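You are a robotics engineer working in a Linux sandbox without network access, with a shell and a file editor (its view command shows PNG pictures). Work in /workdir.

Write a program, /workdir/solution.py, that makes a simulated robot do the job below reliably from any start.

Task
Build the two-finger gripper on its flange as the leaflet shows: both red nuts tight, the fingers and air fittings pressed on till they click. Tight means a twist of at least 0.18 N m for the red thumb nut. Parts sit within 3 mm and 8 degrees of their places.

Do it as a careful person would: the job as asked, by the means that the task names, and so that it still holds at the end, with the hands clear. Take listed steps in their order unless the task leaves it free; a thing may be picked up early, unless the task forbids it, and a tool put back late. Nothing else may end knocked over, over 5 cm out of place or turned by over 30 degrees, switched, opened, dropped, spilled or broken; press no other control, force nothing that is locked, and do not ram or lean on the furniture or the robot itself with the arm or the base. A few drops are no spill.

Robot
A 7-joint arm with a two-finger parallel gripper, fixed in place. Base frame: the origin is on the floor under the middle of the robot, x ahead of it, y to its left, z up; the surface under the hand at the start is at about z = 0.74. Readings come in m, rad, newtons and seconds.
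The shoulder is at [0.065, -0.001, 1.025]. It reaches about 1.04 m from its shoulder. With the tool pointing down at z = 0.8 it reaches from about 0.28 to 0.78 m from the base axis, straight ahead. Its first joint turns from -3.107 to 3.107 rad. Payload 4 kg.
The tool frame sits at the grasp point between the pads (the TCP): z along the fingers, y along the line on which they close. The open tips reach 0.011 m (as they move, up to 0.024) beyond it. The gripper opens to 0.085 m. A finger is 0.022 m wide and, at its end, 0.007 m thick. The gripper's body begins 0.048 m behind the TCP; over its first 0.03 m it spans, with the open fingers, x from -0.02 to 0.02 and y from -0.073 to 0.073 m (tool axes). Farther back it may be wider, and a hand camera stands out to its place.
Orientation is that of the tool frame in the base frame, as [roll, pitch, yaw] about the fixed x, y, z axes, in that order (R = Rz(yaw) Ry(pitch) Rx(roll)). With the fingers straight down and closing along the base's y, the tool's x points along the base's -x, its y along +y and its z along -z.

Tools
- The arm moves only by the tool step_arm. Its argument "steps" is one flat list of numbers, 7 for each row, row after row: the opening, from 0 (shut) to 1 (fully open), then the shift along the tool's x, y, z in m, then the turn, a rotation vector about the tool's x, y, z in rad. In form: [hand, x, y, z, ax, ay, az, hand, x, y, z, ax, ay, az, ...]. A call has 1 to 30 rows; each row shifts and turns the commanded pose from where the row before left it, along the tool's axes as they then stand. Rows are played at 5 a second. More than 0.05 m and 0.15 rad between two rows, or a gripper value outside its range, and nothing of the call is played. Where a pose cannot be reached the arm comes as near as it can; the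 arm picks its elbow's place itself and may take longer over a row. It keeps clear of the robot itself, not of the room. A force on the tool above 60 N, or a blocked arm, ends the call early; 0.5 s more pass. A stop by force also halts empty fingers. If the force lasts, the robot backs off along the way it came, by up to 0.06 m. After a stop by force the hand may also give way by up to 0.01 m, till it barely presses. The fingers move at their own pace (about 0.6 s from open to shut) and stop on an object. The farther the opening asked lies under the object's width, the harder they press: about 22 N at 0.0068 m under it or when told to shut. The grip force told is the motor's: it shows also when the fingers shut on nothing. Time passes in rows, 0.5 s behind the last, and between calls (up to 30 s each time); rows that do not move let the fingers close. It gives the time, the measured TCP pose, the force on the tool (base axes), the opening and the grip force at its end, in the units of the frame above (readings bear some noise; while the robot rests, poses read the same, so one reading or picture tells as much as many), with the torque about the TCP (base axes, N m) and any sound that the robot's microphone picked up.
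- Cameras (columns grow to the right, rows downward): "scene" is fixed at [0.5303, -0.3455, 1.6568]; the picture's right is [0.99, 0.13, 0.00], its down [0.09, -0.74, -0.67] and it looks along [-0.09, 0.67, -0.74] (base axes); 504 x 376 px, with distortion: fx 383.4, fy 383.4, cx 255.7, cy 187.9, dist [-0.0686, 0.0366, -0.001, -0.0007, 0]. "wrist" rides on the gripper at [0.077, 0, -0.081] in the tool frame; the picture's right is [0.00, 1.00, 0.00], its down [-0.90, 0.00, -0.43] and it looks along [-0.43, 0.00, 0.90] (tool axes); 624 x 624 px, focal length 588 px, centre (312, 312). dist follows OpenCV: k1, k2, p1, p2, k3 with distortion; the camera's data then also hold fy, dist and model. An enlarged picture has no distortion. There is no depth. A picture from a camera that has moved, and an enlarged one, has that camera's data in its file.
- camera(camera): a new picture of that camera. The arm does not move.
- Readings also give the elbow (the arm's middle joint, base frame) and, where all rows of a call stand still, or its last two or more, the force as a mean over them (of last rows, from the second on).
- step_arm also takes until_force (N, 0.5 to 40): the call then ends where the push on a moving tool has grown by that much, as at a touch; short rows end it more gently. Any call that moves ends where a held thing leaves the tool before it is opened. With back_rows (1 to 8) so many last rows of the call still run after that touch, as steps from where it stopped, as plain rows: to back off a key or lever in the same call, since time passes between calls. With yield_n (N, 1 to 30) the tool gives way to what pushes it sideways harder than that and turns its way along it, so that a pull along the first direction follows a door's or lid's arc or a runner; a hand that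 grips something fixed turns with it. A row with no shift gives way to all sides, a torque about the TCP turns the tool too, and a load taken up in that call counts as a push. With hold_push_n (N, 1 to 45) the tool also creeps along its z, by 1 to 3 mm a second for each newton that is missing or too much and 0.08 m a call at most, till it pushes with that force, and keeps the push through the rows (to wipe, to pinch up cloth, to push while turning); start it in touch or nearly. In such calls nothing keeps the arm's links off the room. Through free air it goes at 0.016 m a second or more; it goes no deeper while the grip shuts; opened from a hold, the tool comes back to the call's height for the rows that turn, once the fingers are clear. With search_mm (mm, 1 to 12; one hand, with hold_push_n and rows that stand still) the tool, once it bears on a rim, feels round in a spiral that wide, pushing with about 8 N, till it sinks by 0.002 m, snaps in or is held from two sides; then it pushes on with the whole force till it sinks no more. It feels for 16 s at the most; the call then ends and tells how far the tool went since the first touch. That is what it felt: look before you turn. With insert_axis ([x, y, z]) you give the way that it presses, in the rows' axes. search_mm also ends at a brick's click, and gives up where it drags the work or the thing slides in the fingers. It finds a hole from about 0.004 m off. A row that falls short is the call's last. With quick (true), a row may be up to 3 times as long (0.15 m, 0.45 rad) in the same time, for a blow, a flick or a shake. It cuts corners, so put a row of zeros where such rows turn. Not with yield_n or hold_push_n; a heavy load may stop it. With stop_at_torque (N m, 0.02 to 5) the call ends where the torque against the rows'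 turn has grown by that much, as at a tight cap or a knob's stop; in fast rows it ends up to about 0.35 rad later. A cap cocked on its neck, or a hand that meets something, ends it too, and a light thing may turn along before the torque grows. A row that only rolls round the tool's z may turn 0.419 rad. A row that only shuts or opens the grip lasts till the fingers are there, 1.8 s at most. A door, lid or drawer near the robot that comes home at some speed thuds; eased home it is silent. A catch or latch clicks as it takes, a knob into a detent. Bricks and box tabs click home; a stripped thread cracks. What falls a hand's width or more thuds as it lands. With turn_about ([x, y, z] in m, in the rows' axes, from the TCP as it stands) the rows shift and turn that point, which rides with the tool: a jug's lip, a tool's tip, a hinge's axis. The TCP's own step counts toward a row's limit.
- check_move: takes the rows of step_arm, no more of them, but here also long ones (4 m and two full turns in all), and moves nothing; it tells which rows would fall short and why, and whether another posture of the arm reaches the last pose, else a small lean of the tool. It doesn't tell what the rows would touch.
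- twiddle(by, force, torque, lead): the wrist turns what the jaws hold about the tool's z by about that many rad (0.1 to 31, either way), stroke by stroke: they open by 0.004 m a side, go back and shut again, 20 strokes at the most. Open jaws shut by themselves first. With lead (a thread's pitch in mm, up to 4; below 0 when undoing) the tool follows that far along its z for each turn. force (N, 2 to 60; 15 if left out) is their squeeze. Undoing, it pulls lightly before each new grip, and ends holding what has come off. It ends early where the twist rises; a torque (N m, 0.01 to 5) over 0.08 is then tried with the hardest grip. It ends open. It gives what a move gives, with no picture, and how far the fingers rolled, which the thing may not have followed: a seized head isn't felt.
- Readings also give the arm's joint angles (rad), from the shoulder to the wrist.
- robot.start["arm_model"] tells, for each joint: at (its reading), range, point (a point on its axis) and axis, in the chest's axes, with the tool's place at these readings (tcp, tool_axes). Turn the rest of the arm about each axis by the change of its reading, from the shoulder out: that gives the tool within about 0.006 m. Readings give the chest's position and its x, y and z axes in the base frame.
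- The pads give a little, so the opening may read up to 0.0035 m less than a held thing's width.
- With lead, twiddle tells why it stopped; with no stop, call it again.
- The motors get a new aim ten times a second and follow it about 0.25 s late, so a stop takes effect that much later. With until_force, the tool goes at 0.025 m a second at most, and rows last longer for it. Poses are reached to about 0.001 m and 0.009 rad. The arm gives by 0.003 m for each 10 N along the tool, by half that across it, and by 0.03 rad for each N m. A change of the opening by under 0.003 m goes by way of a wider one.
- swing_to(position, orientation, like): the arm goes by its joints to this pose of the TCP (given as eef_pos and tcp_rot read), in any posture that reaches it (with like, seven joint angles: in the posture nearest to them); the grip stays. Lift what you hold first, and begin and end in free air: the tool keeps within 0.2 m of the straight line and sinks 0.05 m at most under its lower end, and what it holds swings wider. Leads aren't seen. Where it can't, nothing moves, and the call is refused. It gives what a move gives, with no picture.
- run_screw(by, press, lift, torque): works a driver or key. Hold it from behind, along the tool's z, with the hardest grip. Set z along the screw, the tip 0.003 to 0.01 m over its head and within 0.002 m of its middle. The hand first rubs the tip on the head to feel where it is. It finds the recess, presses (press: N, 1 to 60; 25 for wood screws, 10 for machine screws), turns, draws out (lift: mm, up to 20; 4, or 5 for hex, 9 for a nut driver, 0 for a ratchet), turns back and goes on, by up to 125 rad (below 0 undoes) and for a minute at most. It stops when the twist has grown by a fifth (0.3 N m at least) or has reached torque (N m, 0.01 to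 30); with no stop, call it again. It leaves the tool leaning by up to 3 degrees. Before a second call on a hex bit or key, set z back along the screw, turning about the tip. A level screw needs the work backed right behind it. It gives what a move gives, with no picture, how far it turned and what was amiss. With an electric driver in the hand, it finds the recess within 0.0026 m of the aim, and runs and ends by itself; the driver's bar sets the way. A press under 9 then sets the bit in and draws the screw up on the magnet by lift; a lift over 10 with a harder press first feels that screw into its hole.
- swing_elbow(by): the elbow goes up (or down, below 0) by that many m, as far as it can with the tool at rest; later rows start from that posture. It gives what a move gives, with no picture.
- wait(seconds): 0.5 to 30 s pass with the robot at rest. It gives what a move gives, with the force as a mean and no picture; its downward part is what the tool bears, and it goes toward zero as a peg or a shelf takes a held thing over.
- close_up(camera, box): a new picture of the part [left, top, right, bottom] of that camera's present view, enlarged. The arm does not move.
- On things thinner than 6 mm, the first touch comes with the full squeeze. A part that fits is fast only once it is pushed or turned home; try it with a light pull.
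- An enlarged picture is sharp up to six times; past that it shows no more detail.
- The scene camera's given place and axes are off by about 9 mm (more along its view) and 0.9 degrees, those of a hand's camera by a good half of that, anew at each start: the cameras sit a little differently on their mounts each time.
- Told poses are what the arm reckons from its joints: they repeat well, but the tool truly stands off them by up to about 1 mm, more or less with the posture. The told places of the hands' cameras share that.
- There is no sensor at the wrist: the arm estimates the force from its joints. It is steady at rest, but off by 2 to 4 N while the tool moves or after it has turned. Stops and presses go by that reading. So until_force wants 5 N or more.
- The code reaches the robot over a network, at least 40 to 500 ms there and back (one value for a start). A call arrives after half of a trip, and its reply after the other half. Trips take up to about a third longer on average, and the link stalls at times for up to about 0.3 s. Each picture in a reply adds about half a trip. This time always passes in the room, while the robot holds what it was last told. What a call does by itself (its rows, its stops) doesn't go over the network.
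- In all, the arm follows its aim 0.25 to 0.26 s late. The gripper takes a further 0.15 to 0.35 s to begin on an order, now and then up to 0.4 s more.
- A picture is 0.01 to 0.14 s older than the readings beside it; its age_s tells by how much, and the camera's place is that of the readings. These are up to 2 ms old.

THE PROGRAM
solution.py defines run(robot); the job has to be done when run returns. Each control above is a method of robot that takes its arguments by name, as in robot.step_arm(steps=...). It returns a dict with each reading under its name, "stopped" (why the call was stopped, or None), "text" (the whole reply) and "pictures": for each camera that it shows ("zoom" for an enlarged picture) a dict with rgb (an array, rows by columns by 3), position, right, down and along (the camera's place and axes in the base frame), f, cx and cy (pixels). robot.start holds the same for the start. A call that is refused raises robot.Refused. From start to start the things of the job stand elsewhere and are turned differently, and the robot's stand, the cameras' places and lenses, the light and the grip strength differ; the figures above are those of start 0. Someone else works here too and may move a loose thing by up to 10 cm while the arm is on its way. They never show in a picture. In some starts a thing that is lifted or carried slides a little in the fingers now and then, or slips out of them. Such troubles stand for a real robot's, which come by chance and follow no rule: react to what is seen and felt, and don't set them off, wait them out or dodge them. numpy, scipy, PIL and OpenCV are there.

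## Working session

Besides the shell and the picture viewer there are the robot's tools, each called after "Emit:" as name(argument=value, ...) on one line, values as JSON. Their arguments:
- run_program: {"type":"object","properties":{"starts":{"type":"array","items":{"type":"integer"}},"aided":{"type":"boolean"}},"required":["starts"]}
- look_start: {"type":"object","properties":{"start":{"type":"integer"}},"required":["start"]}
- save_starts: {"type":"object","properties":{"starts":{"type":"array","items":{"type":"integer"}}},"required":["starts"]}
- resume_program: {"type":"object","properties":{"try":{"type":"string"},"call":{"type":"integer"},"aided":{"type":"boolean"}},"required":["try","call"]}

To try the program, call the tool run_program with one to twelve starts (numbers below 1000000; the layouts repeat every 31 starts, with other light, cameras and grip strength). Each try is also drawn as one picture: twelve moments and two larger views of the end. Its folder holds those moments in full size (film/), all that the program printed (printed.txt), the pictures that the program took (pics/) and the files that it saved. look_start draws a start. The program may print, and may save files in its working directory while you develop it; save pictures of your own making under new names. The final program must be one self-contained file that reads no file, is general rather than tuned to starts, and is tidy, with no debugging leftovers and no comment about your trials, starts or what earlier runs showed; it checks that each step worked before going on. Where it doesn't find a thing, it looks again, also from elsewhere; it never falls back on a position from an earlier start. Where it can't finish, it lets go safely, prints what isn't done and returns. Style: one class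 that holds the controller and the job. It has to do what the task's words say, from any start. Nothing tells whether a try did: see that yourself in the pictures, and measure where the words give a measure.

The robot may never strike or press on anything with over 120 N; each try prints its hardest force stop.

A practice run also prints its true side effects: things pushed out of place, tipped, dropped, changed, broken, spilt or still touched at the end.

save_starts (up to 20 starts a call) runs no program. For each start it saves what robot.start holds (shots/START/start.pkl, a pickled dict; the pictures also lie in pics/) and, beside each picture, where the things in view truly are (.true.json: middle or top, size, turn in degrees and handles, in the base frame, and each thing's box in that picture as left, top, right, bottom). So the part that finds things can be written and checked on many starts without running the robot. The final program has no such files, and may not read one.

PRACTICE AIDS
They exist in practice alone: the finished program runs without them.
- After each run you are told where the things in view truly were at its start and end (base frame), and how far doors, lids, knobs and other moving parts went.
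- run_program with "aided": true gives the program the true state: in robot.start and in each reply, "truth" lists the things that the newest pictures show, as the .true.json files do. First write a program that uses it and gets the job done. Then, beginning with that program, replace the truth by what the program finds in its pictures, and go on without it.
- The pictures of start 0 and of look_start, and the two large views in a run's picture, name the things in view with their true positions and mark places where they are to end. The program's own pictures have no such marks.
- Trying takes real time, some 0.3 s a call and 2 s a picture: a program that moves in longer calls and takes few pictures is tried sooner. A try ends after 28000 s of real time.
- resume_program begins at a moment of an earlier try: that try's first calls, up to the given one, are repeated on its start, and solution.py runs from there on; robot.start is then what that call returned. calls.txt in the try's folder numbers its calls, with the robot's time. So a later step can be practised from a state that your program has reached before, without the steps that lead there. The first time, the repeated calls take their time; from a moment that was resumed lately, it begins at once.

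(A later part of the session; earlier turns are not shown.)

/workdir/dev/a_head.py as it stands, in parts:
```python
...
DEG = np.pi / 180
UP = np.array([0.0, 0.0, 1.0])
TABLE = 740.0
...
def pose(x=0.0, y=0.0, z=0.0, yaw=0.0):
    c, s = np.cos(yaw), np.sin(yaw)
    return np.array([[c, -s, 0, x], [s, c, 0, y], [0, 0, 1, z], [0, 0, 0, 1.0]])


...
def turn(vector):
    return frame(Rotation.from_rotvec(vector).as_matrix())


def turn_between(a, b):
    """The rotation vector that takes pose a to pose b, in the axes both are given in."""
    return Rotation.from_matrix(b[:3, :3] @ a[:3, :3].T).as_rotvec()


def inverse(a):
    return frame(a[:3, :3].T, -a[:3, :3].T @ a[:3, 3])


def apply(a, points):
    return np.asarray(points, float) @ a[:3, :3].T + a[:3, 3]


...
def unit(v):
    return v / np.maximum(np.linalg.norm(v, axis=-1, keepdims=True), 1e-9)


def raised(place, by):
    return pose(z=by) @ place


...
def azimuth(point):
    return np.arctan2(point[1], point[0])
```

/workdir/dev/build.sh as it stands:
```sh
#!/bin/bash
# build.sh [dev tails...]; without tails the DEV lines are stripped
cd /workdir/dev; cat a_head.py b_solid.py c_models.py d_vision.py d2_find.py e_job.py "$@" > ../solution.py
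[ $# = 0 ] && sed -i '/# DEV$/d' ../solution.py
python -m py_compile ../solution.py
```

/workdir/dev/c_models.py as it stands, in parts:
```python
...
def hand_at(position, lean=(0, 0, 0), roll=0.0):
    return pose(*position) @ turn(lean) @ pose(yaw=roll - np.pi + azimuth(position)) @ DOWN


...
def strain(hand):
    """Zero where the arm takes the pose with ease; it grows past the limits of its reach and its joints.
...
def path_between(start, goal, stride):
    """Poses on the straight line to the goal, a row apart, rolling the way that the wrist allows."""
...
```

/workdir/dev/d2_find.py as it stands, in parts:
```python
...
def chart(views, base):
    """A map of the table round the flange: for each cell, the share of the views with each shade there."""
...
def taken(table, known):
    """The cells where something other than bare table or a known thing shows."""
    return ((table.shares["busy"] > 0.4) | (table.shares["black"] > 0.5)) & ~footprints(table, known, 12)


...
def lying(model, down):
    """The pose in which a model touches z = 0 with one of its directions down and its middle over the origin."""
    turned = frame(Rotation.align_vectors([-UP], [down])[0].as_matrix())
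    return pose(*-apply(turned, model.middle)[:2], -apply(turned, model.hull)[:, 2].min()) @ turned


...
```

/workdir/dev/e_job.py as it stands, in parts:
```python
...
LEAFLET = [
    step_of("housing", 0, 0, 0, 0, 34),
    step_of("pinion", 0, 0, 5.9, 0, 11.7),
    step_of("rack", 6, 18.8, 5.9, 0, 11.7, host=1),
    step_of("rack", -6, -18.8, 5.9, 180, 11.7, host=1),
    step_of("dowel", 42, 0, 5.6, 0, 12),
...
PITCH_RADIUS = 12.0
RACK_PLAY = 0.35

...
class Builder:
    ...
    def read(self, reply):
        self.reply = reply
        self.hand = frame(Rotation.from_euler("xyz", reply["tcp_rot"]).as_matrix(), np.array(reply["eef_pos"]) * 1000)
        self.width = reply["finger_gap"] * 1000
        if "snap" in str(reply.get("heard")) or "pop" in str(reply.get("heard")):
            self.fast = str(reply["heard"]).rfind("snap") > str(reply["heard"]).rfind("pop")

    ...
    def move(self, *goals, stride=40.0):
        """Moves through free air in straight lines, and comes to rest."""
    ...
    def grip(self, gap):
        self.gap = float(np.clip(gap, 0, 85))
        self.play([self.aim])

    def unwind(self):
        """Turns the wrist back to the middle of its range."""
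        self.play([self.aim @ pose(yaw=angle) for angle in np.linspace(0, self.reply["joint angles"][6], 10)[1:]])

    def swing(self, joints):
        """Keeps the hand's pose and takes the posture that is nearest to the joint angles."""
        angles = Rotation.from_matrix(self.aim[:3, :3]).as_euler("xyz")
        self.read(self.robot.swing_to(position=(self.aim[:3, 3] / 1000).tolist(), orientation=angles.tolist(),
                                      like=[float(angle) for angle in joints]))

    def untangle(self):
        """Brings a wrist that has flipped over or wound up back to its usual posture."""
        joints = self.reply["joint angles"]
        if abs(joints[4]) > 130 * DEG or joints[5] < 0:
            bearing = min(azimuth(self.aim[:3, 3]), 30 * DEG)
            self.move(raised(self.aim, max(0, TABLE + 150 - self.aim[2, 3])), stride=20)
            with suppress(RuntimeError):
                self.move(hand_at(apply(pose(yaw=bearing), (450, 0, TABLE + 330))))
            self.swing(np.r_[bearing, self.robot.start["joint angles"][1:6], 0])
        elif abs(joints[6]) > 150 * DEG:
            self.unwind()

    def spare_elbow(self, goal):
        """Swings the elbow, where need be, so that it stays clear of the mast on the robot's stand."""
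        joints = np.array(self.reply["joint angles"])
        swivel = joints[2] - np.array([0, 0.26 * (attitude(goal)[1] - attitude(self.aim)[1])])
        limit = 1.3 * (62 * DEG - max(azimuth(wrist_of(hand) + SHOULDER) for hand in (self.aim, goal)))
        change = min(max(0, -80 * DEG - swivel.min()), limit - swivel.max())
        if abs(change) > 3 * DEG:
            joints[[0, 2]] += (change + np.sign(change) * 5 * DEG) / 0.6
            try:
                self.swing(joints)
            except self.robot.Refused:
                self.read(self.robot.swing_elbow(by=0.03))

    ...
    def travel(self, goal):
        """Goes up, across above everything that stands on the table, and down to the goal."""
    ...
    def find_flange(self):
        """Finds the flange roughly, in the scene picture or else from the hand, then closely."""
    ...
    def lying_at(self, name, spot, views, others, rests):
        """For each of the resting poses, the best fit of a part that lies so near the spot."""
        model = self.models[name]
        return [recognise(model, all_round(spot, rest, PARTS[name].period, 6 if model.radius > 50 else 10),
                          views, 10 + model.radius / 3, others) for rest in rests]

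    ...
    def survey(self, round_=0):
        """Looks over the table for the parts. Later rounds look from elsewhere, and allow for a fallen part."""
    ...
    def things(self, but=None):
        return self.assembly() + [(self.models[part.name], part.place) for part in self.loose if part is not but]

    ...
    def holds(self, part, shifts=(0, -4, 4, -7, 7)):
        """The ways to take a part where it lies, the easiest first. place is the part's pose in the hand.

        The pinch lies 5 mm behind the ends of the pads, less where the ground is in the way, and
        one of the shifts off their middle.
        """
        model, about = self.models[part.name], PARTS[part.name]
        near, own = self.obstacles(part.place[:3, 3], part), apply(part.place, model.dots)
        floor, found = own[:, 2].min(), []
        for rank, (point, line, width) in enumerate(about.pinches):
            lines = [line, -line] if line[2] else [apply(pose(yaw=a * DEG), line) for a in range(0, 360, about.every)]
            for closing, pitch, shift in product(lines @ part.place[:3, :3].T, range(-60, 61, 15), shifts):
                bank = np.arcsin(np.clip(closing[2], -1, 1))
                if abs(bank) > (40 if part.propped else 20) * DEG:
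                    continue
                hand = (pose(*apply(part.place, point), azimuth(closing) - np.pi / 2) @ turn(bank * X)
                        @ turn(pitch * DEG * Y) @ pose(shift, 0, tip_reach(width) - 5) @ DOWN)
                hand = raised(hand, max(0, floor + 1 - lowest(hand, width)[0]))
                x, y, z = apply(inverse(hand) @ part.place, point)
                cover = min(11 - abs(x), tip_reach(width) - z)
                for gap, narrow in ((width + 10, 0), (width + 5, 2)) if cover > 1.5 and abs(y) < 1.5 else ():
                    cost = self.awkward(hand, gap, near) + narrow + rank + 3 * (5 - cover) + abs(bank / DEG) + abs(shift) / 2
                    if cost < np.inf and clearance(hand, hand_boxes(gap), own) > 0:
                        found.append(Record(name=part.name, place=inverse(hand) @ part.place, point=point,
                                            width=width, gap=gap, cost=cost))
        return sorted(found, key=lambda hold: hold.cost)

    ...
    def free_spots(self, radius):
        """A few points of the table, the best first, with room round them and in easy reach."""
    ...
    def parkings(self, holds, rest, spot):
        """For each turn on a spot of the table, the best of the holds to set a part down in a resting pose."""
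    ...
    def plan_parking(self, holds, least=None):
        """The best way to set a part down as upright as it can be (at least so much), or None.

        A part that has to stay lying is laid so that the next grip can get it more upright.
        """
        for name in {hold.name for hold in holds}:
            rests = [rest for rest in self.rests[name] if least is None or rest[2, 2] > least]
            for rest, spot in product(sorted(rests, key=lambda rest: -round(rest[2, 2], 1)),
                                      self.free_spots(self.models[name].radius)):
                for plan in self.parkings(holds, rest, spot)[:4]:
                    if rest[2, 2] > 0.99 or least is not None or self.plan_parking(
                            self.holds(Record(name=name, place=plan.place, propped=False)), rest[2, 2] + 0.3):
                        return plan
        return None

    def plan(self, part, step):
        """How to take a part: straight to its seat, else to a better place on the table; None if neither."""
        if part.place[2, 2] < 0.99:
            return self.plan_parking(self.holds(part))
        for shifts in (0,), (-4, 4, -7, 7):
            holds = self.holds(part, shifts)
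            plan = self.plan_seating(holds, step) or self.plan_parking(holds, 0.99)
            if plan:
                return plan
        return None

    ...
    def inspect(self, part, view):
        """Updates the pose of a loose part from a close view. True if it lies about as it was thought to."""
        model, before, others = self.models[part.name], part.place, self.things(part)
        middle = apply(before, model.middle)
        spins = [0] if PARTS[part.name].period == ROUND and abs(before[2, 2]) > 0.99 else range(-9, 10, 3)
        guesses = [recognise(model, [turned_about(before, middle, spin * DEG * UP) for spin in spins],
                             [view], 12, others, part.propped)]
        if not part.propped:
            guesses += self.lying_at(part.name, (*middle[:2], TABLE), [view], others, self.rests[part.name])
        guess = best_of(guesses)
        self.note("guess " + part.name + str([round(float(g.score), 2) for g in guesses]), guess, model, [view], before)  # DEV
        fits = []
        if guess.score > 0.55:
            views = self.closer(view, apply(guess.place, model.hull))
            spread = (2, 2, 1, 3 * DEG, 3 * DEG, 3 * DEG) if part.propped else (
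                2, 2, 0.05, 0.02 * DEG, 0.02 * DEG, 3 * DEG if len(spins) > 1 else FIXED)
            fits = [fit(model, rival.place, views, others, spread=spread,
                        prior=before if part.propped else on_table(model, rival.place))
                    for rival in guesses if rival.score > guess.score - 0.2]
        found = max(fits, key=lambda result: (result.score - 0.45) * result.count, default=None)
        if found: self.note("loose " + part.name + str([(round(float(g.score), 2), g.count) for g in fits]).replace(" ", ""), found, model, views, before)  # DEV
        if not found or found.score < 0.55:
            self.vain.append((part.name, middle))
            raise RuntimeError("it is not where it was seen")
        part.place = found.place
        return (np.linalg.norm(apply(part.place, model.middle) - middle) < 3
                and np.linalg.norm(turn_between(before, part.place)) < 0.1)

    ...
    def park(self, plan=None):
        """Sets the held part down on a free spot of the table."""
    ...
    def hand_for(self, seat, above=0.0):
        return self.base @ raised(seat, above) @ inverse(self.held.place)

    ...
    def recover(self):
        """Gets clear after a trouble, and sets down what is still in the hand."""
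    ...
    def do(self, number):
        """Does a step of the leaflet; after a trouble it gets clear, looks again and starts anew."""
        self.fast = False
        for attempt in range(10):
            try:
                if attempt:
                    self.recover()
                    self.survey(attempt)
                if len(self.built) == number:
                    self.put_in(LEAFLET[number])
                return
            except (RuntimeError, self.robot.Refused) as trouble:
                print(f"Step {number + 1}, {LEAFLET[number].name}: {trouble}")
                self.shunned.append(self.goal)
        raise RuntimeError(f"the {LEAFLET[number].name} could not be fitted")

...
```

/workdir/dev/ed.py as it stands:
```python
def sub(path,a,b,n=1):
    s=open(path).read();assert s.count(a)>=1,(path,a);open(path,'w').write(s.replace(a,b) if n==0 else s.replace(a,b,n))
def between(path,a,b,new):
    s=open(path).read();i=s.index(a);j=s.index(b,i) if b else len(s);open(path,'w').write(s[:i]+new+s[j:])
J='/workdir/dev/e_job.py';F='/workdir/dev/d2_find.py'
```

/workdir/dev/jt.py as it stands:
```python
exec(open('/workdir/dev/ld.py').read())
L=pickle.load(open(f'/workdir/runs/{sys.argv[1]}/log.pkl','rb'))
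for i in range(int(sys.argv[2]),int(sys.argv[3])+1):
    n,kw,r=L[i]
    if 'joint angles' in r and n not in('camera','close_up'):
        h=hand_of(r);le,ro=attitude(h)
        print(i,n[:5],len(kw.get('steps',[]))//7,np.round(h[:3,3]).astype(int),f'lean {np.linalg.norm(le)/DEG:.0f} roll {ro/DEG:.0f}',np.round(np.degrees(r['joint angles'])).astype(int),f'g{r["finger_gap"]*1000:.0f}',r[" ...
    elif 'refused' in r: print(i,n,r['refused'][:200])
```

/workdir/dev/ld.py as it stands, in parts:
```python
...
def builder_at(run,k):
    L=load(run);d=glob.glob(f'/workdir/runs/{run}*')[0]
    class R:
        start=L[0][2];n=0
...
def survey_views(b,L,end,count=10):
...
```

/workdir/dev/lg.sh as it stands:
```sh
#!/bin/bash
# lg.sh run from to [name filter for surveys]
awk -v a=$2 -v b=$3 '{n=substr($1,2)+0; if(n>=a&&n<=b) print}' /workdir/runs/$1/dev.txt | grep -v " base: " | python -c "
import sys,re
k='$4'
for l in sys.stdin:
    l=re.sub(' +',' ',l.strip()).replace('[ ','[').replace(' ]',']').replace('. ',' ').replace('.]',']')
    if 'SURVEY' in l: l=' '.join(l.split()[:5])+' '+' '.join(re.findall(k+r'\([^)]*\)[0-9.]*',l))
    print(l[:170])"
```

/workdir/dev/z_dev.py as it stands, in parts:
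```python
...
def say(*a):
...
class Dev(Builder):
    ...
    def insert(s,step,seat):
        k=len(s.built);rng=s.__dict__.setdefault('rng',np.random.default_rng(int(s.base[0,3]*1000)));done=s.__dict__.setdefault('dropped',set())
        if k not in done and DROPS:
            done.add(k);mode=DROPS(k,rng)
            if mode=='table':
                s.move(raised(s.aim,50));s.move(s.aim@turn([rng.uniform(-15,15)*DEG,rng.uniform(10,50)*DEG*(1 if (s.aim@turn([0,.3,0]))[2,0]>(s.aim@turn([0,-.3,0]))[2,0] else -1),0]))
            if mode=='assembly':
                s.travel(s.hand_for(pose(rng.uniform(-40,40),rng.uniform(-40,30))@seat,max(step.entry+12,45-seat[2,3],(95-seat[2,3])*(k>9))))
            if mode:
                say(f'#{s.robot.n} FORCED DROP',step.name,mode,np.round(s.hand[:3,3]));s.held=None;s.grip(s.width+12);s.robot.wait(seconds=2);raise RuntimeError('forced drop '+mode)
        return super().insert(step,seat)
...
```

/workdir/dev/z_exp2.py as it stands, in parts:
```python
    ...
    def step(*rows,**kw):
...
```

```bash
cd /workdir/dev; python - <<'E'
from ed import *
sub(J,"views, 10 + model.radius / 3, others) for rest in rests]","views, 10 + min(model.radius / 2, 28), others) for rest in rests]")
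sub('/workdir/dev/z_dev.py',"            if mode=='assembly':","""            if mode=='carry':
                goal=s.hand_for(seat,max(step.entry+12,60-seat[2,3],(110-seat[2,3])*(k>9)));s.move(raised(s.aim,max(45,goal[2,3]-s.aim[2,3])));s.spare_elbow(goal)
                path=path_between(s.aim,raised(goal,s.aim[2,3]-goal[2,3]),30);cut=int(rng.integers(1,len(path)+1));rows=[]
                for i,(a,c) in enumerate(zip([s.aim]+path,path)):
                    d=inverse(a)@c;rows+=[(s.width+12)/85*(i>=cut-1),*d[:3,3]/1000,*turn_between(np.eye(4),d)]
                s.gap=s.width+12;s.held=None;s.read(s.robot.step_arm(steps=[float(v) for v in rows[:210]]));s.aim=s.hand
            if mode=='assembly':""")
E
cat > z_regrasp.py <<'E'
ALL=list(LEAFLET)
class Test(Dev):
    def plan(s,part,step):
        if any(np.linalg.norm(part.place[:3,3]-p)<6 for p in s.twins): return None
        return super().plan(part,step)
    def insert(s,step,seat):
        if s.todrop:
            s.todrop=False;s.twins=[p.place[:3,3] for p in s.loose if p.name==step.name];rng=s.rng
            spot=s.free_spots(40)[0];s.travel(hand_at(spot+UP*(s.aim[2,3]-TABLE+25),roll=0))
            s.move(s.aim@turn([rng.uniform(-20,20)*DEG,-rng.uniform(30,55)*DEG,0]))
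            say(f'#{s.robot.n} FORCED DROP',step.name,np.round(s.hand[:3,3]));s.held=None;s.grip(s.width+12);s.robot.wait(seconds=2);raise RuntimeError('forced drop')
        s.park();raise StopIteration
    def run(s):
        s.find_flange();s.survey();s.rng=np.random.default_rng(int(s.base[0,3]*1000));s.twins=[]
        for name in s.rng.permutation(NAMES):
            k=[q.name for q in ALL].index(name);LEAFLET[:]=[ALL[k]]+ALL[:k]+ALL[k+1:];LEAFLET[0]=Record(**{**vars(ALL[k]),'host':None})
            s.todrop=True;s.twins=[];n=s.robot.n;say('=====',name)
            try: s.do(0)
            except StopIteration: print('OK',name,s.robot.n-n)
            except RuntimeError: print('FAILED',name,s.robot.n-n);s.recover()
            if s.robot.n>700: break
NAMES=['dowel','sensor','fitting','nut','tip','finger','rack']
Dev0=Dev;Dev=Test
E
sed -i 's/for attempt in range(10):/for attempt in range(ATTEMPTS):/' e_job.py; sed -i 's/^RACK_PLAY = 0.35/RACK_PLAY = 0.35\nATTEMPTS = 10/' e_job.py; echo "ATTEMPTS=4" >> z_regrasp.py; ./build.sh z_dev.py z_regrasp.py
```

```text
(no output)
```

Emit:
run_program(starts=[8,9,10,11])

```text
start 8: the program ran to its end; ended at 100 s after 59 calls; force stops 0; side effects: gr rack1 is still touched; picture: runs/026_start8/film.png
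truly, at the start (base frame, m): gripper housing middle [0.249, 0.627, 0.749], turned -123.0 degrees; brass pinion middle [0.459, 0.127, 0.746], turned -169.0 degrees; gripper cover middle [0.735, 0.272, 0.744], turned 37.0 degrees; toothed rack middle [0.505, 0.438, 0.755], turned 178.0 degrees; dowel pin middle [0.244, 0.345, 0.75], turned -139.0 degrees; finger tip middle [0.641, 0.401, 0.749], turned 96.0 degrees; toothed rack middle [0.456, 0.529, 0.755], turned 22.0 degrees; dowel pin middle [0.27, 0.376, 0.75], turned 125.0 degrees; finger tip middle [0.288, 0.324, 0.749], turned -68.0 degrees; jaw sensor middle [0.334, 0.511, 0.757], turned -32.0 degrees; snap-on finger middle [0.43, 0.236, 0.764], turned 176.0 degrees; red thumb nut middle [0.567, 0.224, 0.747], turned -178.0 degrees; air fitting middle [0.186, 0.375, 0.754], turned -128.0 degrees; snap-on finger middle [0.586, 0.476, 0.764], turned 61.0 degrees; red thumb nut middle [0.611, 0.063, 0.747], turned -52.0 degrees; air fitting middle [0.338, 0.273, 0.754], turned 5.0 degrees
truly, at the end (base frame, m): gripper housing middle [0.249, 0.627, 0.749], turned -123.0 degrees; brass pinion middle [0.459, 0.127, 0.746], turned -169.0 degrees; gripper cover middle [0.735, 0.272, 0.744], turned 37.0 degrees; toothed rack middle [0.505, 0.438, 0.755], turned 178.0 degrees; dowel pin middle [0.244, 0.345, 0.75], turned -139.0 degrees; finger tip middle [0.641, 0.401, 0.749], turned 96.0 degrees; toothed rack middle [0.368, 0.566, 0.859], turned 57.0 degrees; dowel pin middle [0.27, 0.376, 0.75], turned 125.0 degrees; finger tip middle [0.288, 0.324, 0.749], turned -68.0 degrees; jaw sensor middle [0.334, 0.511, 0.757], turned -32.0 degrees; snap-on finger middle [0.43, 0.236, 0.764], turned 176.0 degrees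; red thumb nut middle [0.567, 0.224, 0.747], turned -178.0 degrees; air fitting middle [0.186, 0.375, 0.754], turned -128.0 degrees; snap-on finger middle [0.586, 0.476, 0.764], turned 61.0 degrees; red thumb nut middle [0.611, 0.063, 0.747], turned -52.0 degrees; air fitting middle [0.338, 0.273, 0.754], turned 5.0 degrees
Step 1, rack: the arm fell short of a pose
Step 1, rack: the arm fell short of a pose
Step 1, rack: the arm fell short of a pose
Step 1, rack: the arm fell short of a pose
FAILED rack 14
Traceback (most recent call last):
  File "solution.py", line 1714, in run
    try: s.do(0)
         ~~~~^^^
  File "solution.py", line 1661, in do
    try: super().do(number)
         ~~~~~~~~~~^^^^^^^^
  File "solution.py", line 1540, in do
    raise RuntimeError(f"the {LEAFLET[number].name} could not be fitted")
RuntimeError: the rack could not be fitted

During handling of the above exception, another exception occurred:

Traceback (most recent call last):
  File "solution.py", line 1693, in run
    else: b.run()
          ~~~~~^^
  File "solution.py", line 1716, in run
    except RuntimeError: print('FAILED',name,s.robot.n-n);s.recover()
                                                          ~~~~~~~~~^^
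  File "solution.py", line 1656, in recover
    say(f'#{s.robot.n} RECOVER');super().recover()
                                 ~~~~~~~~~~~~~~~^^
  File "solution.py", line 1521, in recover
    self.move(raised(self.aim, np.clip(TABLE + 200 - self.aim[2, 3], 0, 60)), stride=10)
    ~~~~~~~~~^^^^^^^^^^^^^^^^^^^^^^^^^^^^^^^^^^^^^^^^^^^^^^^^^^^^^^^^^^^^^^^^^^^^^^^^^^^
  File "solution.py", line 895, in move
    raise RuntimeError("the arm fell short of a pose")
RuntimeError: the arm fell short of a pose
END t 99.8 calls 59 built 0

start 9: the program ran to its end; ended at 184 s after 101 calls; force stops 0; side effects: none; picture: runs/026_start9/film.png
truly, at the start (base frame, m): gripper housing middle [0.379, 0.49, 0.749], turned 53.0 degrees; brass pinion middle [0.663, 0.272, 0.746], turned -162.0 degrees; gripper cover middle [0.718, 0.097, 0.744], turned -106.0 degrees; toothed rack middle [0.267, 0.551, 0.755], turned -112.0 degrees; dowel pin middle [0.171, 0.388, 0.75], turned 53.0 degrees; finger tip middle [0.463, 0.196, 0.749], turned 83.0 degrees; toothed rack middle [0.543, 0.412, 0.755], turned -42.0 degrees; dowel pin middle [0.247, 0.498, 0.75], turned -128.0 degrees; finger tip middle [0.555, 0.045, 0.749], turned 172.0 degrees; jaw sensor middle [0.365, 0.327, 0.757], turned -72.0 degrees; snap-on finger middle [0.394, 0.251, 0.764], turned 80.0 degrees; red thumb nut middle [0.603, 0.253, 0.747], turned -175.0 degrees; air fitting middle [0.364, 0.677, 0.754], turned 130.0 degrees; snap-on finger middle [0.477, 0.111, 0.764], turned -17.0 degrees; red thumb nut middle [0.591, 0.348, 0.747], turned 90.0 degrees; air fitting middle [0.389, 0.181, 0.754], turned -111.0 degrees
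truly, at the end (base frame, m): gripper housing middle [0.379, 0.49, 0.749], turned 53.0 degrees; brass pinion middle [0.663, 0.272, 0.746], turned -162.0 degrees; gripper cover middle [0.718, 0.097, 0.744], turned -106.0 degrees; toothed rack middle [0.267, 0.551, 0.755], turned -112.0 degrees; dowel pin middle [0.171, 0.388, 0.75], turned 53.0 degrees; finger tip middle [0.527, 0.128, 0.749], turned 104.0 degrees; toothed rack middle [0.543, 0.412, 0.755], turned -42.0 degrees; dowel pin middle [0.247, 0.498, 0.75], turned -128.0 degrees; finger tip middle [0.483, 0.051, 0.749], turned -170.0 degrees; jaw sensor middle [0.365, 0.327, 0.757], turned -72.0 degrees; snap-on finger middle [0.394, 0.251, 0.764], turned 80.0 degrees; red thumb nut middle [0.603, 0.253, 0.747], turned -175.0 degrees; air fitting middle [0.364, 0.677, 0.754], turned 130.0 degrees; snap-on finger middle [0.477, 0.111, 0.764], turned -17.0 degrees; red thumb nut middle [0.591, 0.348, 0.747], turned 90.0 degrees; air fitting middle [0.389, 0.181, 0.754], turned -111.0 degrees
Step 1, tip: the fingers did not close on it
Step 1, tip: forced drop
Step 1, tip: the arm fell short of a pose
Step 1, tip: the arm fell short of a pose
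FAILED tip 57
Traceback (most recent call last):
  File "solution.py", line 1714, in run
    try: s.do(0)
         ~~~~^^^
  File "solution.py", line 1661, in do
    try: super().do(number)
         ~~~~~~~~~~^^^^^^^^
  File "solution.py", line 1540, in do
    raise RuntimeError(f"the {LEAFLET[number].name} could not be fitted")
RuntimeError: the tip could not be fitted

During handling of the above exception, another exception occurred:

Traceback (most recent call last):
  File "solution.py", line 1693, in run
    else: b.run()
          ~~~~~^^
  File "solution.py", line 1716, in run
    except RuntimeError: print('FAILED',name,s.robot.n-n);s.recover()
                                                          ~~~~~~~~~^^
  File "solution.py", line 1656, in recover
    say(f'#{s.robot.n} RECOVER');super().recover()
                                 ~~~~~~~~~~~~~~~^^
  File "solution.py", line 1521, in recover
    self.move(raised(self.aim, np.clip(TABLE + 200 - self.aim[2, 3], 0, 60)), stride=10)
    ~~~~~~~~~^^^^^^^^^^^^^^^^^^^^^^^^^^^^^^^^^^^^^^^^^^^^^^^^^^^^^^^^^^^^^^^^^^^^^^^^^^^
  File "solution.py", line 895, in move
    raise RuntimeError("the arm fell short of a pose")
RuntimeError: the arm fell short of a pose
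END t 184.2 calls 101 built 0

start 10: the program ran to its end; ended at 552 s after 322 calls; force stops 0; side effects: gr tip1 is still touched; picture: runs/026_start10/film.png
truly, at the start (base frame, m): gripper housing middle [0.409, 0.516, 0.749], turned -159.0 degrees; brass pinion middle [0.714, 0.278, 0.746], turned 104.0 degrees; gripper cover middle [0.677, -0.04, 0.744], turned 127.0 degrees; toothed rack middle [0.569, 0.403, 0.755], turned 119.0 degrees; finger tip middle [0.491, 0.122, 0.749], turned -53.0 degrees; toothed rack middle [0.512, 0.398, 0.755], turned 119.0 degrees; dowel pin middle [0.463, 0.141, 0.75], turned -110.0 degrees; finger tip middle [0.715, 0.13, 0.749], turned -134.0 degrees; jaw sensor middle [0.639, 0.243, 0.757], turned -124.0 degrees; snap-on finger middle [0.599, 0.061, 0.764], turned 58.0 degrees; red thumb nut middle [0.596, 0.136, 0.747], turned 177.0 degrees; air fitting middle [0.379, 0.264, 0.754], turned 21.0 degrees; snap-on finger middle [0.673, 0.345, 0.764], turned 126.0 degrees; red thumb nut middle [0.424, 0.223, 0.747], turned 35.0 degrees; air fitting middle [0.39, 0.182, 0.754], turned 72.0 degrees; parts block middle [0.256, 0.376, 0.747], turned -45.0 degrees
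truly, at the end (base frame, m): gripper cover middle [0.677, -0.04, 0.744], turned 127.0 degrees; toothed rack middle [0.569, 0.403, 0.755], turned 119.0 degrees; finger tip middle [0.491, 0.122, 0.749], turned -53.0 degrees; toothed rack middle [0.512, 0.398, 0.755], turned 119.0 degrees; finger tip middle [0.693, 0.121, 0.881], turned -170.0 degrees; jaw sensor middle [0.639, 0.243, 0.757], turned -124.0 degrees; snap-on finger middle [0.551, 0.141, 0.748], turned -17.0 degrees; red thumb nut middle [0.596, 0.136, 0.747], turned 177.0 degrees; air fitting middle [0.379, 0.264, 0.754], turned 21.0 degrees; snap-on finger middle [0.673, 0.345, 0.764], turned 126.0 degrees; air fitting middle [0.39, 0.182, 0.754], turned 72.0 degrees; green hose plug middle [0.867, -0.078, 0.747], turned 38.0 degrees; blue hose plug middle [0.783, -0.147, 0.747], turned 38.0 degrees; yellow hose plug middle [0.837, -0.15, 0.747], turned 38.0 degrees; gripper leaflet middle [0.728, 0.498, 0.873], turned -47.0 degrees
Step 1, finger: forced drop
Step 1, finger: the fingers cannot get at it
Step 1, finger: the fingers cannot get at it
Step 1, finger: the fingers cannot get at it
FAILED finger 134
Step 1, nut: forced drop
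OK nut 128
Step 1, tip: the arm fell short of a pose
Step 1, tip: the arm fell short of a pose
Step 1, tip: the arm fell short of a pose
Step 1, tip: the arm fell short of a pose
FAILED tip 14
Traceback (most recent call last):
  File "solution.py", line 1714, in run
    try: s.do(0)
         ~~~~^^^
  File "solution.py", line 1661, in do
    try: super().do(number)
         ~~~~~~~~~~^^^^^^^^
  File "solution.py", line 1540, in do
    raise RuntimeError(f"the {LEAFLET[number].name} could not be fitted")
RuntimeError: the tip could not be fitted

During handling of the above exception, another exception occurred:

Traceback (most recent call last):
  File "solution.py", line 1693, in run
    else: b.run()
          ~~~~~^^
  File "solution.py", line 1716, in run
    except RuntimeError: print('FAILED',name,s.robot.n-n);s.recover()
                                                          ~~~~~~~~~^^
  File "solution.py", line 1656, in recover
    say(f'#{s.robot.n} RECOVER');super().recover()
                                 ~~~~~~~~~~~~~~~^^
  File "solution.py", line 1521, in recover
    self.move(raised(self.aim, np.clip(TABLE + 200 - self.aim[2, 3], 0, 60)), stride=10)
    ~~~~~~~~~^^^^^^^^^^^^^^^^^^^^^^^^^^^^^^^^^^^^^^^^^^^^^^^^^^^^^^^^^^^^^^^^^^^^^^^^^^^
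  File "solution.py", line 895, in move
    raise RuntimeError("the arm fell short of a pose")
RuntimeError: the arm fell short of a pose
END t 552.0 calls 322 built 0

start 11: the program ran to its end; ended at 95 s after 58 calls; force stops 0; side effects: gr nut1 is still touched; picture: runs/026_start11/film.png
truly, at the start (base frame, m): gripper housing middle [0.446, 0.574, 0.749], turned 55.0 degrees; brass pinion middle [0.786, 0.337, 0.746], turned -139.0 degrees; gripper cover middle [0.85, 0.235, 0.744], turned -24.0 degrees; toothed rack middle [0.432, 0.277, 0.755], turned -122.0 degrees; dowel pin middle [0.289, 0.368, 0.75], turned -82.0 degrees; finger tip middle [0.551, 0.218, 0.749], turned 15.0 degrees; toothed rack middle [0.496, 0.263, 0.755], turned 13.0 degrees; dowel pin middle [0.297, 0.551, 0.75], turned 20.0 degrees; finger tip middle [0.697, 0.293, 0.749], turned 0.0 degrees; jaw sensor middle [0.227, 0.469, 0.757], turned 130.0 degrees; snap-on finger middle [0.611, 0.205, 0.764], turned 142.0 degrees; red thumb nut middle [0.766, 0.149, 0.747], turned 85.0 degrees; air fitting middle [0.649, 0.468, 0.754], turned 79.0 degrees; snap-on finger middle [0.679, 0.206, 0.764], turned 18.0 degrees; red thumb nut middle [0.588, 0.067, 0.747], turned 31.0 degrees; air fitting middle [0.501, 0.448, 0.754], turned -111.0 degrees
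truly, at the end (base frame, m): gripper housing middle [0.446, 0.574, 0.749], turned 55.0 degrees; brass pinion middle [0.786, 0.337, 0.746], turned -139.0 degrees; gripper cover middle [0.85, 0.235, 0.744], turned -24.0 degrees; toothed rack middle [0.432, 0.277, 0.755], turned -122.0 degrees; finger tip middle [0.551, 0.218, 0.749], turned 15.0 degrees; toothed rack middle [0.496, 0.263, 0.755], turned 13.0 degrees; jaw sensor middle [0.227, 0.469, 0.757], turned 130.0 degrees; snap-on finger middle [0.611, 0.205, 0.764], turned 142.0 degrees; red thumb nut middle [0.766, 0.149, 0.747], turned 85.0 degrees; red thumb nut middle [0.669, 0.091, 0.838], turned 41.0 degrees; blue hose plug middle [0.854, -0.076, 0.747], turned 38.0 degrees; green hose plug middle [0.937, -0.007, 0.747], turned 38.0 degrees
Step 1, nut: the arm fell short of a pose
Step 1, nut: the arm fell short of a pose
Step 1, nut: the arm fell short of a pose
Step 1, nut: the arm fell short of a pose
FAILED nut 14
Traceback (most recent call last):
  File "solution.py", line 1714, in run
    try: s.do(0)
         ~~~~^^^
  File "solution.py", line 1661, in do
    try: super().do(number)
         ~~~~~~~~~~^^^^^^^^
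  File "solution.py", line 1540, in do
    raise RuntimeError(f"the {LEAFLET[number].name} could not be fitted")
RuntimeError: the nut could not be fitted

During handling of the above exception, another exception occurred:

Traceback (most recent call last):
  File "solution.py", line 1693, in run
    else: b.run()
          ~~~~~^^
  File "solution.py", line 1716, in run
    except RuntimeError: print('FAILED',name,s.robot.n-n);s.recover()
                                                          ~~~~~~~~~^^
  File "solution.py", line 1656, in recover
    say(f'#{s.robot.n} RECOVER');super().recover()
                                 ~~~~~~~~~~~~~~~^^
  File "solution.py", line 1521, in recover
    self.move(raised(self.aim, np.clip(TABLE + 200 - self.aim[2, 3], 0, 60)), stride=10)
    ~~~~~~~~~^^^^^^^^^^^^^^^^^^^^^^^^^^^^^^^^^^^^^^^^^^^^^^^^^^^^^^^^^^^^^^^^^^^^^^^^^^^
  File "solution.py", line 895, in move
    raise RuntimeError("the arm fell short of a pose")
RuntimeError: the arm fell short of a pose
END t 95.1 calls 58 built 0
```

```bash
cd /workdir; python dev/jt.py 026_start8 46 58; python dev/jt.py 026_start11 46 57; dev/lg.sh 026_start9 40 100 tip;  python dev/jt.py 026_start9 44 54; python dev/jt.py 026_start9 92 101; dev/lg.sh 026_start10 40 322 finger
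```

```text
46 step_ 11 [473 538 837] lean 0 roll -26 [ 54  62   4  42  -3  76 -29] g85  
49 step_ 4 [474 538 808] lean 0 roll -26 [ 53  64   4  43  -3  73 -29] g18  
50 step_ 8 [475 538 776] lean 0 roll -26 [ 53  66   3  44  -3  70 -28] g18  
51 step_ 1 [475 538 777] lean 0 roll -26 [ 53  66   3  44  -3  70 -28] g8  
52 step_ 4 [475 538 797] lean 0 roll -26 [ 53  65   3  43  -3  72 -29] g8  
53 step_ 4 [474 538 837] lean 0 roll -26 [ 53  63   3  41  -3  77 -29] g8  
54 step_ 8 [384 590 822] lean 0 roll -0 [60 62 -3 44  3 74 -6] g8  
55 step_ 8 [384 590 822] lean 12 roll -0 [ 59  81  -3   2  -2 107  -3] g8  
56 step_ 8 [384 588 842] lean 11 roll -0 [ 59  80  -3   1  -3 109  -3] g8  
57 step_ 8 [383 588 856] lean 11 roll -0 [ 59  78  -2   2  -4 109  -3] g8  
58 step_ 8 [381 587 869] lean 11 roll -0 [ 59  78  -1   1  -5 111  -4] g8  
48 step_ 4 [588  67 800] lean 0 roll -7 [  3  46  -6  87   6  48 -13] g36  
49 step_ 8 [588  67 770] lean 0 roll -7 [  4  48  -6  87   6  44 -13] g35  
50 step_ 1 [588  67 770] lean 0 roll -7 [  4  48  -6  88   6  44 -13] g26  
51 step_ 4 [589  68 790] lean 0 roll -7 [  4  47  -6  87   6  47 -13] g26  
52 step_ 4 [588  68 830] lean 0 roll -7 [  4  43  -6  85   6  52 -12] g26  
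53 step_ 7 [679  95 815] lean 0 roll -0 [ 5 56 -8 61  7 64 -5] g26  
54 step_ 9 [678  95 815] lean 20 roll -0 [ 10  81  -4   7   8 112  -2] g26  
55 step_ 8 [677  95 846] lean 20 roll -0 [ 11  80  27   2 -22 118  -1] g26  
56 step_ 8 [676  94 857] lean 20 roll -0 [ 11  79  27   2 -22 119  -1] g26  
57 step_ 8 [675  94 859] lean 20 roll -0 [ 12  78  28   3 -22 118  -1] g26  
#42 SURVEY 0 cpu 13 tip(463,196)1.0 tip(555,45)0.99
#42 PLAN tip t 60.8 at [555 45 740] up 1.00 cost 0.1/0.1 gap 30 pt (0, 0, 11) lean 0/0 roll -10/13
#45 guess tip[1.0, 1.0, 0.6, 0.82, 0.71]: score 1.00 n 129 d [-0.11 0.81 -0] [0 0 -2.4]
#46 loose tip[(1.0,392),(1.0,392),(0.62,394)]: score 1.00 n 392 d [-0.03 0.79 0.12] [0 0 -2.3]
#49 RECOVER
#82 SURVEY 1 cpu 15 tip(483,51)1.0 tip(463,196)1.0
#82 PLAN tip t 137.0 at [463 196 740] up 1.00 cost 0.1/0.2 gap 30 pt (0, 0, 11) lean 0/0 roll -30/13
#85 guess tip[1.0, 1.0, 0.65, 0.82, 0.7]: score 1.00 n 131 d [0.15 0.92 -0] [0 0 0.2]
#86 loose tip[(1.0,392),(1.0,392),(0.63,394)]: score 1.00 n 392 d [0.22 0.94 0.12] [0 0 0.2]
#90 picked gap 20.0 force 32.2
#93 FORCED DROP tip [586 143 815]
#95 RECOVER
#97 RECOVER
#99 RECOVER
44 step_ 11 [555  46 830] lean 0 roll -10 [ 17  39  18  94 -15  48   3] g85  
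47 step_ 4 [555  46 800] lean 0 roll -12 [ 16  43  18  95 -17  45   1] g30  
48 step_ 8 [556  46 770] lean 0 roll -12 [ 15  46  16  96 -18  41   2] g30  
49 step_ 1 [556  46 770] lean 0 roll -12 [ 15  46  16  96 -18  41   2] g0  
50 step_ 1 [556  46 770] lean 0 roll -12 [ 15  46  16  96 -18  41   2] g6  
51 step_ 8 [555  46 830] lean 0 roll -12 [ 17  40  19  94 -17  50   1] g6  
52 step_ 3 [555  46 830] lean 0 roll -12 [ 17  40  19  94 -17  50   1] g85  
53 step_ 14 [ 508  428 1037] lean 25 roll -1 [51 26  9 80 -3 49 -2] g85  
92 step_ 8 [588 144 816] lean 0 roll 0 [18 45  5 83 -4 52  2] g20  
93 step_ 8 [586 143 815] lean 35 roll 0 [ 15  78  -1  21   0 117  -1] g20  
94 step_ 1 [586 143 815] lean 35 roll 0 [ 15  78  -1  21   0 117  -1] g32  
95 wait 0 [586 143 815] lean 35 roll 0 [ 15  78  -1  21   0 117  -1] g32  
96 step_ 1 [586 143 815] lean 35 roll 0 [ 15  78  -1  21   0 117  -1] g38  
97 step_ 8 [584 143 835] lean 35 roll 0 [ 15  76  -1  21   0 118  -1] g38  
98 step_ 1 [584 143 835] lean 34 roll 0 [ 15  75  -1  22   1 117  -1] g44  
99 step_ 8 [582 142 848] lean 34 roll 0 [ 15  74  -1  23   1 118  -1] g44  
100 step_ 1 [582 142 847] lean 34 roll 0 [ 15  74  -1  23   1 118  -1] g50  
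101 step_ 8 [582 142 858] lean 34 roll 0 [ 15  73  -1  24   1 118  -1] g50  
#43 SURVEY 0 cpu 12 finger(607,56)0.95 finger(681,350)0.91
#46 PLAN finger t 66.7 at [607 56 740] up 1.00 cost 0.2/0.6 gap 25.9 pt (0, 0, 27) lean 0/0 roll 53/-73
#49 guess finger[0.88, 0.88, 0.28, 0.38, 0.29, 0.22, 0.23]: score 0.88 n 197 d [-0.09 0.33 -0.01] [0 -0 -0.3]
#50 loose finger[(0.86,1278),(0.86,1278)]: score 0.86 n 1278 d [-0.18 0.33 0.05] [0 0 -0.4]
#54 picked gap 16.0 force 33.6
#57 FORCED DROP finger [553 58 831]
#59 RECOVER
#91 SURVEY 1 cpu 18 finger(680,351)0.93 finger(545,126 up-0.5)0.92
#94 PLAN finger none [680 351 740]
#97 guess finger[0.94, 0.94, 0.21, 0.19, 0.29, 0.32, 0.16]: score 0.94 n 175 d [0.38 0.06 -0] [-0 0 -0.1]
#98 loose finger[(0.95,1038),(0.95,1038)]: score 0.95 n 1038 d [0.33 0.06 0.03] [-0 0 -0.1]
#98 RECOVER
#131 SURVEY 2 cpu 19 finger(546,125 up-0.5)0.91 finger(681,351)0.86
#134 PLAN finger none [546 125 768]
#137 guess finger[0.96, 0.31, 0.3, 0.28, 0.43, 0.97, 0.48]: score 0.97 n 147 d [0.18 0.33 -0.01] [0 0 0]
#138 loose finger[(0.91,1010),(0.91,1010)]: score 0.91 n 1010 d [0.23 0.22 0.04] [0 0 -0.1]
#138 RECOVER
#170 SURVEY 3 cpu 20 finger(681,351)0.93 finger(545,126 up-0.5)0.9
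#173 PLAN finger none [681 351 740]
#176 guess finger[0.93, 0.93, 0.21, 0.23, 0.32, 0.34, 0.18]: score 0.93 n 175 d [0.06 -0.03 -0] [-0 0 0.1]
#177 loose finger[(0.94,1038),(0.94,1038)]: score 0.94 n 1038 d [0.17 0.01 0.04] [-0 0 0.1]
#177 RECOVER
#179 PLAN nut t 307.4 at [424 223 740] up 1.00 cost 0.0/0.1 gap 35.4 pt (0, 0, 11) lean 0/0 roll 3/6
#182 guess nut[0.94, 0.94, 0.48, 0.73, 0.43]: score 0.94 n 134 d [0.07 0.07 0.01] [-0 0 -2.6]
#183 loose nut[(0.78,492),(0.78,492)]: score 0.78 n 492 d [-0.01 0.04 0.02] [-0 -0 -2.6]
#187 picked gap 26.0 force 33.7
#191 FORCED DROP nut [263 497 816]
#193 RECOVER
#226 SURVEY 1 cpu 15 finger(681,351)0.93
#226 PLAN nut t 372.7 at [241 445 755] up -1.00 cost 6.7/6.7 gap 35.4 pt (0, 0, 11) lean 0/0 roll -16/-0 PARK
#229 guess nut[0.89, 0.88, 0.89, 0.7, 0.39]: score 0.89 n 202 d [-0.07 -0.05 0.01] [-0 -0 -2.6]
#230 loose nut[(0.76,708),(0.69,492),(0.75,708),(0.51,440)]: score 0.76 n 708 d [-0.08 0.01 0.03] [-0 -0 -2.6]
#234 picked gap 25.2 force 34.1
#238 held nut: score 0.80 n 688 d [0.04 0.05 -0.23] [-0 -0.6 0]
#242 PLAN nut t 416.8 at [661 177 755] up -1.00 cost 32.7/39.5 gap 30.4 pt (0, 0, 11) lean 60/30 roll 61/86 PARK
#245 guess nut[0.98, 0.99, 0.98, 0.52, 0.31]: score 0.99 n 131 d [-0.24 0.15 -0] [-36.7 -176.2 -0]
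#246 loose nut[(0.84,512),(0.76,384),(0.85,512)]: score 0.85 n 512 d [-0.25 0.28 0.01] [-0 -0 30.4]
#246 PLAN nut t 422.1 at [661 178 755] up -1.00 cost 33.3/40.1 gap 30.4 pt (0, 0, 11) lean 60/30 roll 61/86 PARK
#248 guess nut[0.98, 0.98, 0.99, 0.49, 0.31]: score 0.99 n 173 d [0.13 0.42 -0.01] [0 0 9.8]
#249 loose nut[(0.86,512),(0.76,384),(0.86,512)]: score 0.86 n 512 d [0.07 0.43 0] [0 -0 9.8]
#249 PLAN nut t 425.6 at [661 178 755] up -1.00 cost 19.0/55.6 gap 35.4 pt (0, 0, 11) lean 30/60 roll -65/87 PARK
#252 guess nut[0.9, 0.82, 0.9, 0.53, 0.44]: score 0.90 n 199 d [0.08 -0.12 0.02] [0 -0 1]
#253 loose nut[(0.81,716),(0.48,500),(0.81,716)]: score 0.81 n 716 d [0.12 -0.13 -0] [0 0 0.9]
#257 picked gap 25.6 force 33.0
#261 held nut: score 0.85 n 672 d [-0.26 -0 -0.33] [-0.1 -0.2 0]
#265 PLAN nut t 455.3 at [558 39 753] up 0.00 cost 8.6/21.0 gap 35.4 pt (0, 0, 11) lean 30/60 roll 84/89 PARK
#268 guess nut[0.97, 0.52, 0.44, 0.6, 0.97]: score 0.97 n 137 d [4.64 1.23 0.01] [-0 0 -1.9]
#269 loose nut[(0.81,500),(0.81,500)]: score 0.81 n 500 d [4.69 1.14 -0.02] [-0 0 -1.7]
#269 PLAN nut t 461.1 at [562 40 753] up -0.00 cost 8.6/21.0 gap 35.4 pt (0, 0, 11) lean 30/60 roll 82/89 PARK
#271 guess nut[0.97, 0.51, 0.43, 0.6, 0.98]: score 0.98 n 129 d [0.02 -0.2 0.03] [1.7 60 0.2]
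#272 loose nut[(0.77,500),(0.77,500)]: score 0.77 n 500 d [0.04 -0.11 0.04] [1.9 60 -0.1]
#272 PLAN nut t 463.3 at [562 40 753] up -0.00 cost 8.5/20.9 gap 35.4 pt (0, 0, 11) lean 30/60 roll 82/89 PARK
#274 guess nut[0.97, 0.52, 0.45, 0.57, 0.97]: score 0.97 n 129 d [0.12 0.04 0.01] [-0 -0 0.3]
#275 loose nut[(0.78,492),(0.78,492)]: score 0.78 n 492 d [0.07 0.09 -0] [-0 -0 0.1]
#279 picked gap 25.2 force 33.4
#283 held nut: score 0.82 n 478 d [0.09 0.01 -0.02] [-0.4 0.6 -0]
#287 PLAN nut t 489.3 at [262 497 740] up 1.00 cost 0.0/0.1 gap 35.4 pt (0, 0, 11) lean 0/0 roll -2/6
#290 guess nut[0.95, 0.96, 0.46, 0.75, 0.43]: score 0.96 n 133 d [-0.56 0.2 0.02] [-0 -0 -139.9]
#291 loose nut[(0.77,492),(0.78,500)]: score 0.78 n 500 d [-0.6 0.13 0.02] [-0 -0 -139.9]
#291 PLAN nut t 495.2 at [262 497 740] up 1.00 cost 0.0/0.1 gap 35.4 pt (0, 0, 11) lean 0/0 roll -7/6
#293 guess nut[0.94, 0.94, 0.45, 0.71, 0.43]: score 0.94 n 129 d [-0.16 0.31 0.01] [-0 0 0.1]
#294 loose nut[(0.77,492),(0.77,492)]: score 0.77 n 492 d [-0.26 0.28 0] [-0 0 0.1]
#298 picked gap 25.6 force 33.6
#303 held nut: score 0.79 n 488 d [0.03 -0 -0.28] [1 -0.4 -0]
#307 PLAN tip t 519.6 at [715 130 740] up 1.00 cost 0.2/0.3 gap 30 pt (0, 0, 11) lean 0/0 roll 36/17
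#310 guess tip[1.0, 1.0, 0.6, 0.85, 0.67]: score 1.00 n 129 d [-0.17 -0.22 -0] [-0 -0 0.2]
#311 loose tip[(1.0,392),(1.0,392),(0.63,394)]: score 1.00 n 392 d [-0.07 -0.23 0.11] [-0 -0 0]
#315 picked gap 20.0 force 34.3
#318 RECOVER
#319 RECOVER
#320 RECOVER
#321 RECOVER
```

```bash
cd /workdir/dev; cat > t19.py <<'E'
exec(open('/workdir/dev/ld.py').read())
b,L=builder_at('022_start0',9);b.vain=[];b.shunned=[];V=survey_views(b,L,42)
for p in b.loose: p.propped=False
b.table=chart(V,b.base);b.free=b.table.top&~taken(b.table,b.things())
m=b.models['finger'];print([np.round(-r[2,:3],2) for r in b.rests['finger']])
spot=b.free_spots(m.radius)[0]
for k in 4,5:
  for yaw in range(0,360,60):
    part=Record(name='finger',place=pose(*spot,yaw*DEG)@b.rests['finger'][k],propped=False)
    H=b.holds(part);print(k,yaw,len(H),sorted({round(np.arccos(-h.place[2,2])/DEG) for h in H}),bool(H) and [len(b.parkings(H,b.rests['finger'][0],s)) for s in b.free_spots(m.radius)])
E
python t19.py
```

```text
[array([-0., -0., -1.]), array([ 1.  , -0.  ,  0.07]), array([-1.  , -0.  ,  0.07]), array([-0.  , -1.  ,  0.01]), array([-0.  ,  0.87,  0.5 ]), array([0.4 , 0.78, 0.48])]
4 0 120 [90, 105, 120, 135, 150, 165, 180] [0, 0, 0, 0]
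4 60 80 [90, 105, 120, 135] [0, 0, 0, 0]
4 120 26 [105, 120, 135] [0, 0, 0, 0]
4 180 120 [60, 75, 90, 105, 120, 135, 150] [0, 0, 0, 0]
4 240 80 [105, 120, 135, 150] [0, 0, 0, 0]
4 300 20 [120, 135] [0, 0, 0, 0]
5 0 0 [] False
5 60 0 [] False
5 120 0 [] False
5 180 0 [] False
5 240 0 [] False
5 300 0 [] False
```

```bash
cd /workdir/dev; python - <<'E'
from ed import *
between(J,"    def untangle","    def spare_elbow",'''    def straighten(self):
        """Takes the hand up and out of a strained pose, and brings a wrist that has flipped or wound up back."""
        with suppress(RuntimeError):
            self.move(raised(self.aim, np.clip(TABLE + 200 - self.aim[2, 3], 0, 60)), stride=10)
        joints, bearing = self.reply["joint angles"], azimuth(self.aim[:3, 3])
        if abs(joints[4]) > 130 * DEG or joints[5] < 0:
            bearing = min(bearing, 30 * DEG)
            with suppress(RuntimeError):
                self.move(raised(self.aim, 60), hand_at(apply(pose(yaw=bearing), (450, 0, TABLE + 330))))
            self.swing(np.r_[bearing, self.robot.start["joint angles"][1:6], 0])
        elif abs(joints[6]) > 150 * DEG:
            self.unwind()
        if strain(self.aim):
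            reach = np.clip(np.hypot(*self.aim[:2, 3]), 450, 700)
            self.move(hand_at(apply(pose(yaw=bearing), (reach, 0, TABLE + 200))), stride=25)

''')
sub(J,'''        self.move(raised(self.aim, np.clip(TABLE + 200 - self.aim[2, 3], 0, 60)), stride=10)
        self.untangle()
''','''        self.straighten()
''')
sub(J,"(40 if part.propped else 20) * DEG","(40 if part.propped else 27) * DEG")
between(J,"        for name in {hold.name for hold in holds}:","    def plan(self",'''        if not holds:
            return None
        name, model = holds[0].name, self.models[holds[0].name]
        rests = self.rests[name] + [lying(model, unit(rest[2, 2] * rest[2, :3] - UP))
                                    for rest in self.rests[name] if -0.9 < rest[2, 2] < -0.2]
        rests = sorted((rest for rest in rests if least is None or rest[2, 2] > least), key=lambda rest: -round(rest[2, 2], 1))
        for rest, spot in product(rests, self.free_spots(model.radius)):
            for plan in self.parkings(holds, rest, spot)[:4]:
                if rest[2, 2] > 0.85 or least is not None or self.plan_parking(
                        self.holds(Record(name=name, place=plan.place, propped=False)), rest[2, 2] + 0.3):
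                    return plan
        return None

''')
sub(J,"""        A part that has to stay lying is laid so that the next grip can get it more upright.
""","""        A part that lies head down is turned by a quarter, from where it tips onto its foot.
        One that has to stay lying is laid so that the next grip can get it more upright.
""")
sub(J,"""        found = max(fits, key=lambda result: (result.score - 0.45) * result.count, default=None)
""","""        found = max(fits, default=None, key=lambda result: (result.score - 0.45) * result.count
                    * (1.15 if np.linalg.norm(turn_between(before, result.place)) < 0.2 else 1))
""")
sub('z_regrasp.py',"""            spot=s.free_spots(40)[0];s.travel(hand_at(spot+UP*(s.aim[2,3]-TABLE+25),roll=0))
            s.move(s.aim@turn([rng.uniform(-20,20)*DEG,-rng.uniform(30,55)*DEG,0]))
""","""            spot=s.free_spots(40)[0];s.travel(hand_at(spot+UP*(s.aim[2,3]-TABLE+25),rng.uniform(30,55)*DEG*unit(spot*[1,1,0]),roll=rng.uniform(70,110)*DEG))
""")
E
python t13.py 3 finger | cut -c1-200 | tail -6; ./build.sh z_dev.py z_regrasp.py
```

```text
finger [-0. -0. -1.] seat 0s
finger [ 1.  -0.   0.1] 30/55>0.9 20/11>1.0 seat | 60/34>1.0 seat | 60/30>-0.0 30/61>1.0 seat 4s
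finger [-1.  -0.   0.1] 0/0>-0.1 60/34>1.0 seat | 0/0>-0.1 60/34>1.0 seat | 0/0>-0.1 60/34>1.0 seat 9s
finger [-0. -1.  0.] 45/46>1.0 seat | 0/0>-0.0 30/61>1.0 seat | 60/31>1.0 seat 1s
finger [-0.   0.9  0.5] 0/0>-0.5 45/45>0.9 15/15>1.0 seat | 0/0>-0.5 45/45>0.9 15/15>1.0 seat | 0/0>-0.5 45/45>0.9 15/15>1.0 seat 3s
finger [0.4 0.8 0.5] 28/17>-0.5 45/45>0.9 15/15>1.0 seat | 37/62>0.9 15/15>1.0 seat | 23/2>-0.5 45/45>0.9 15/15>1.0 seat 2s
```

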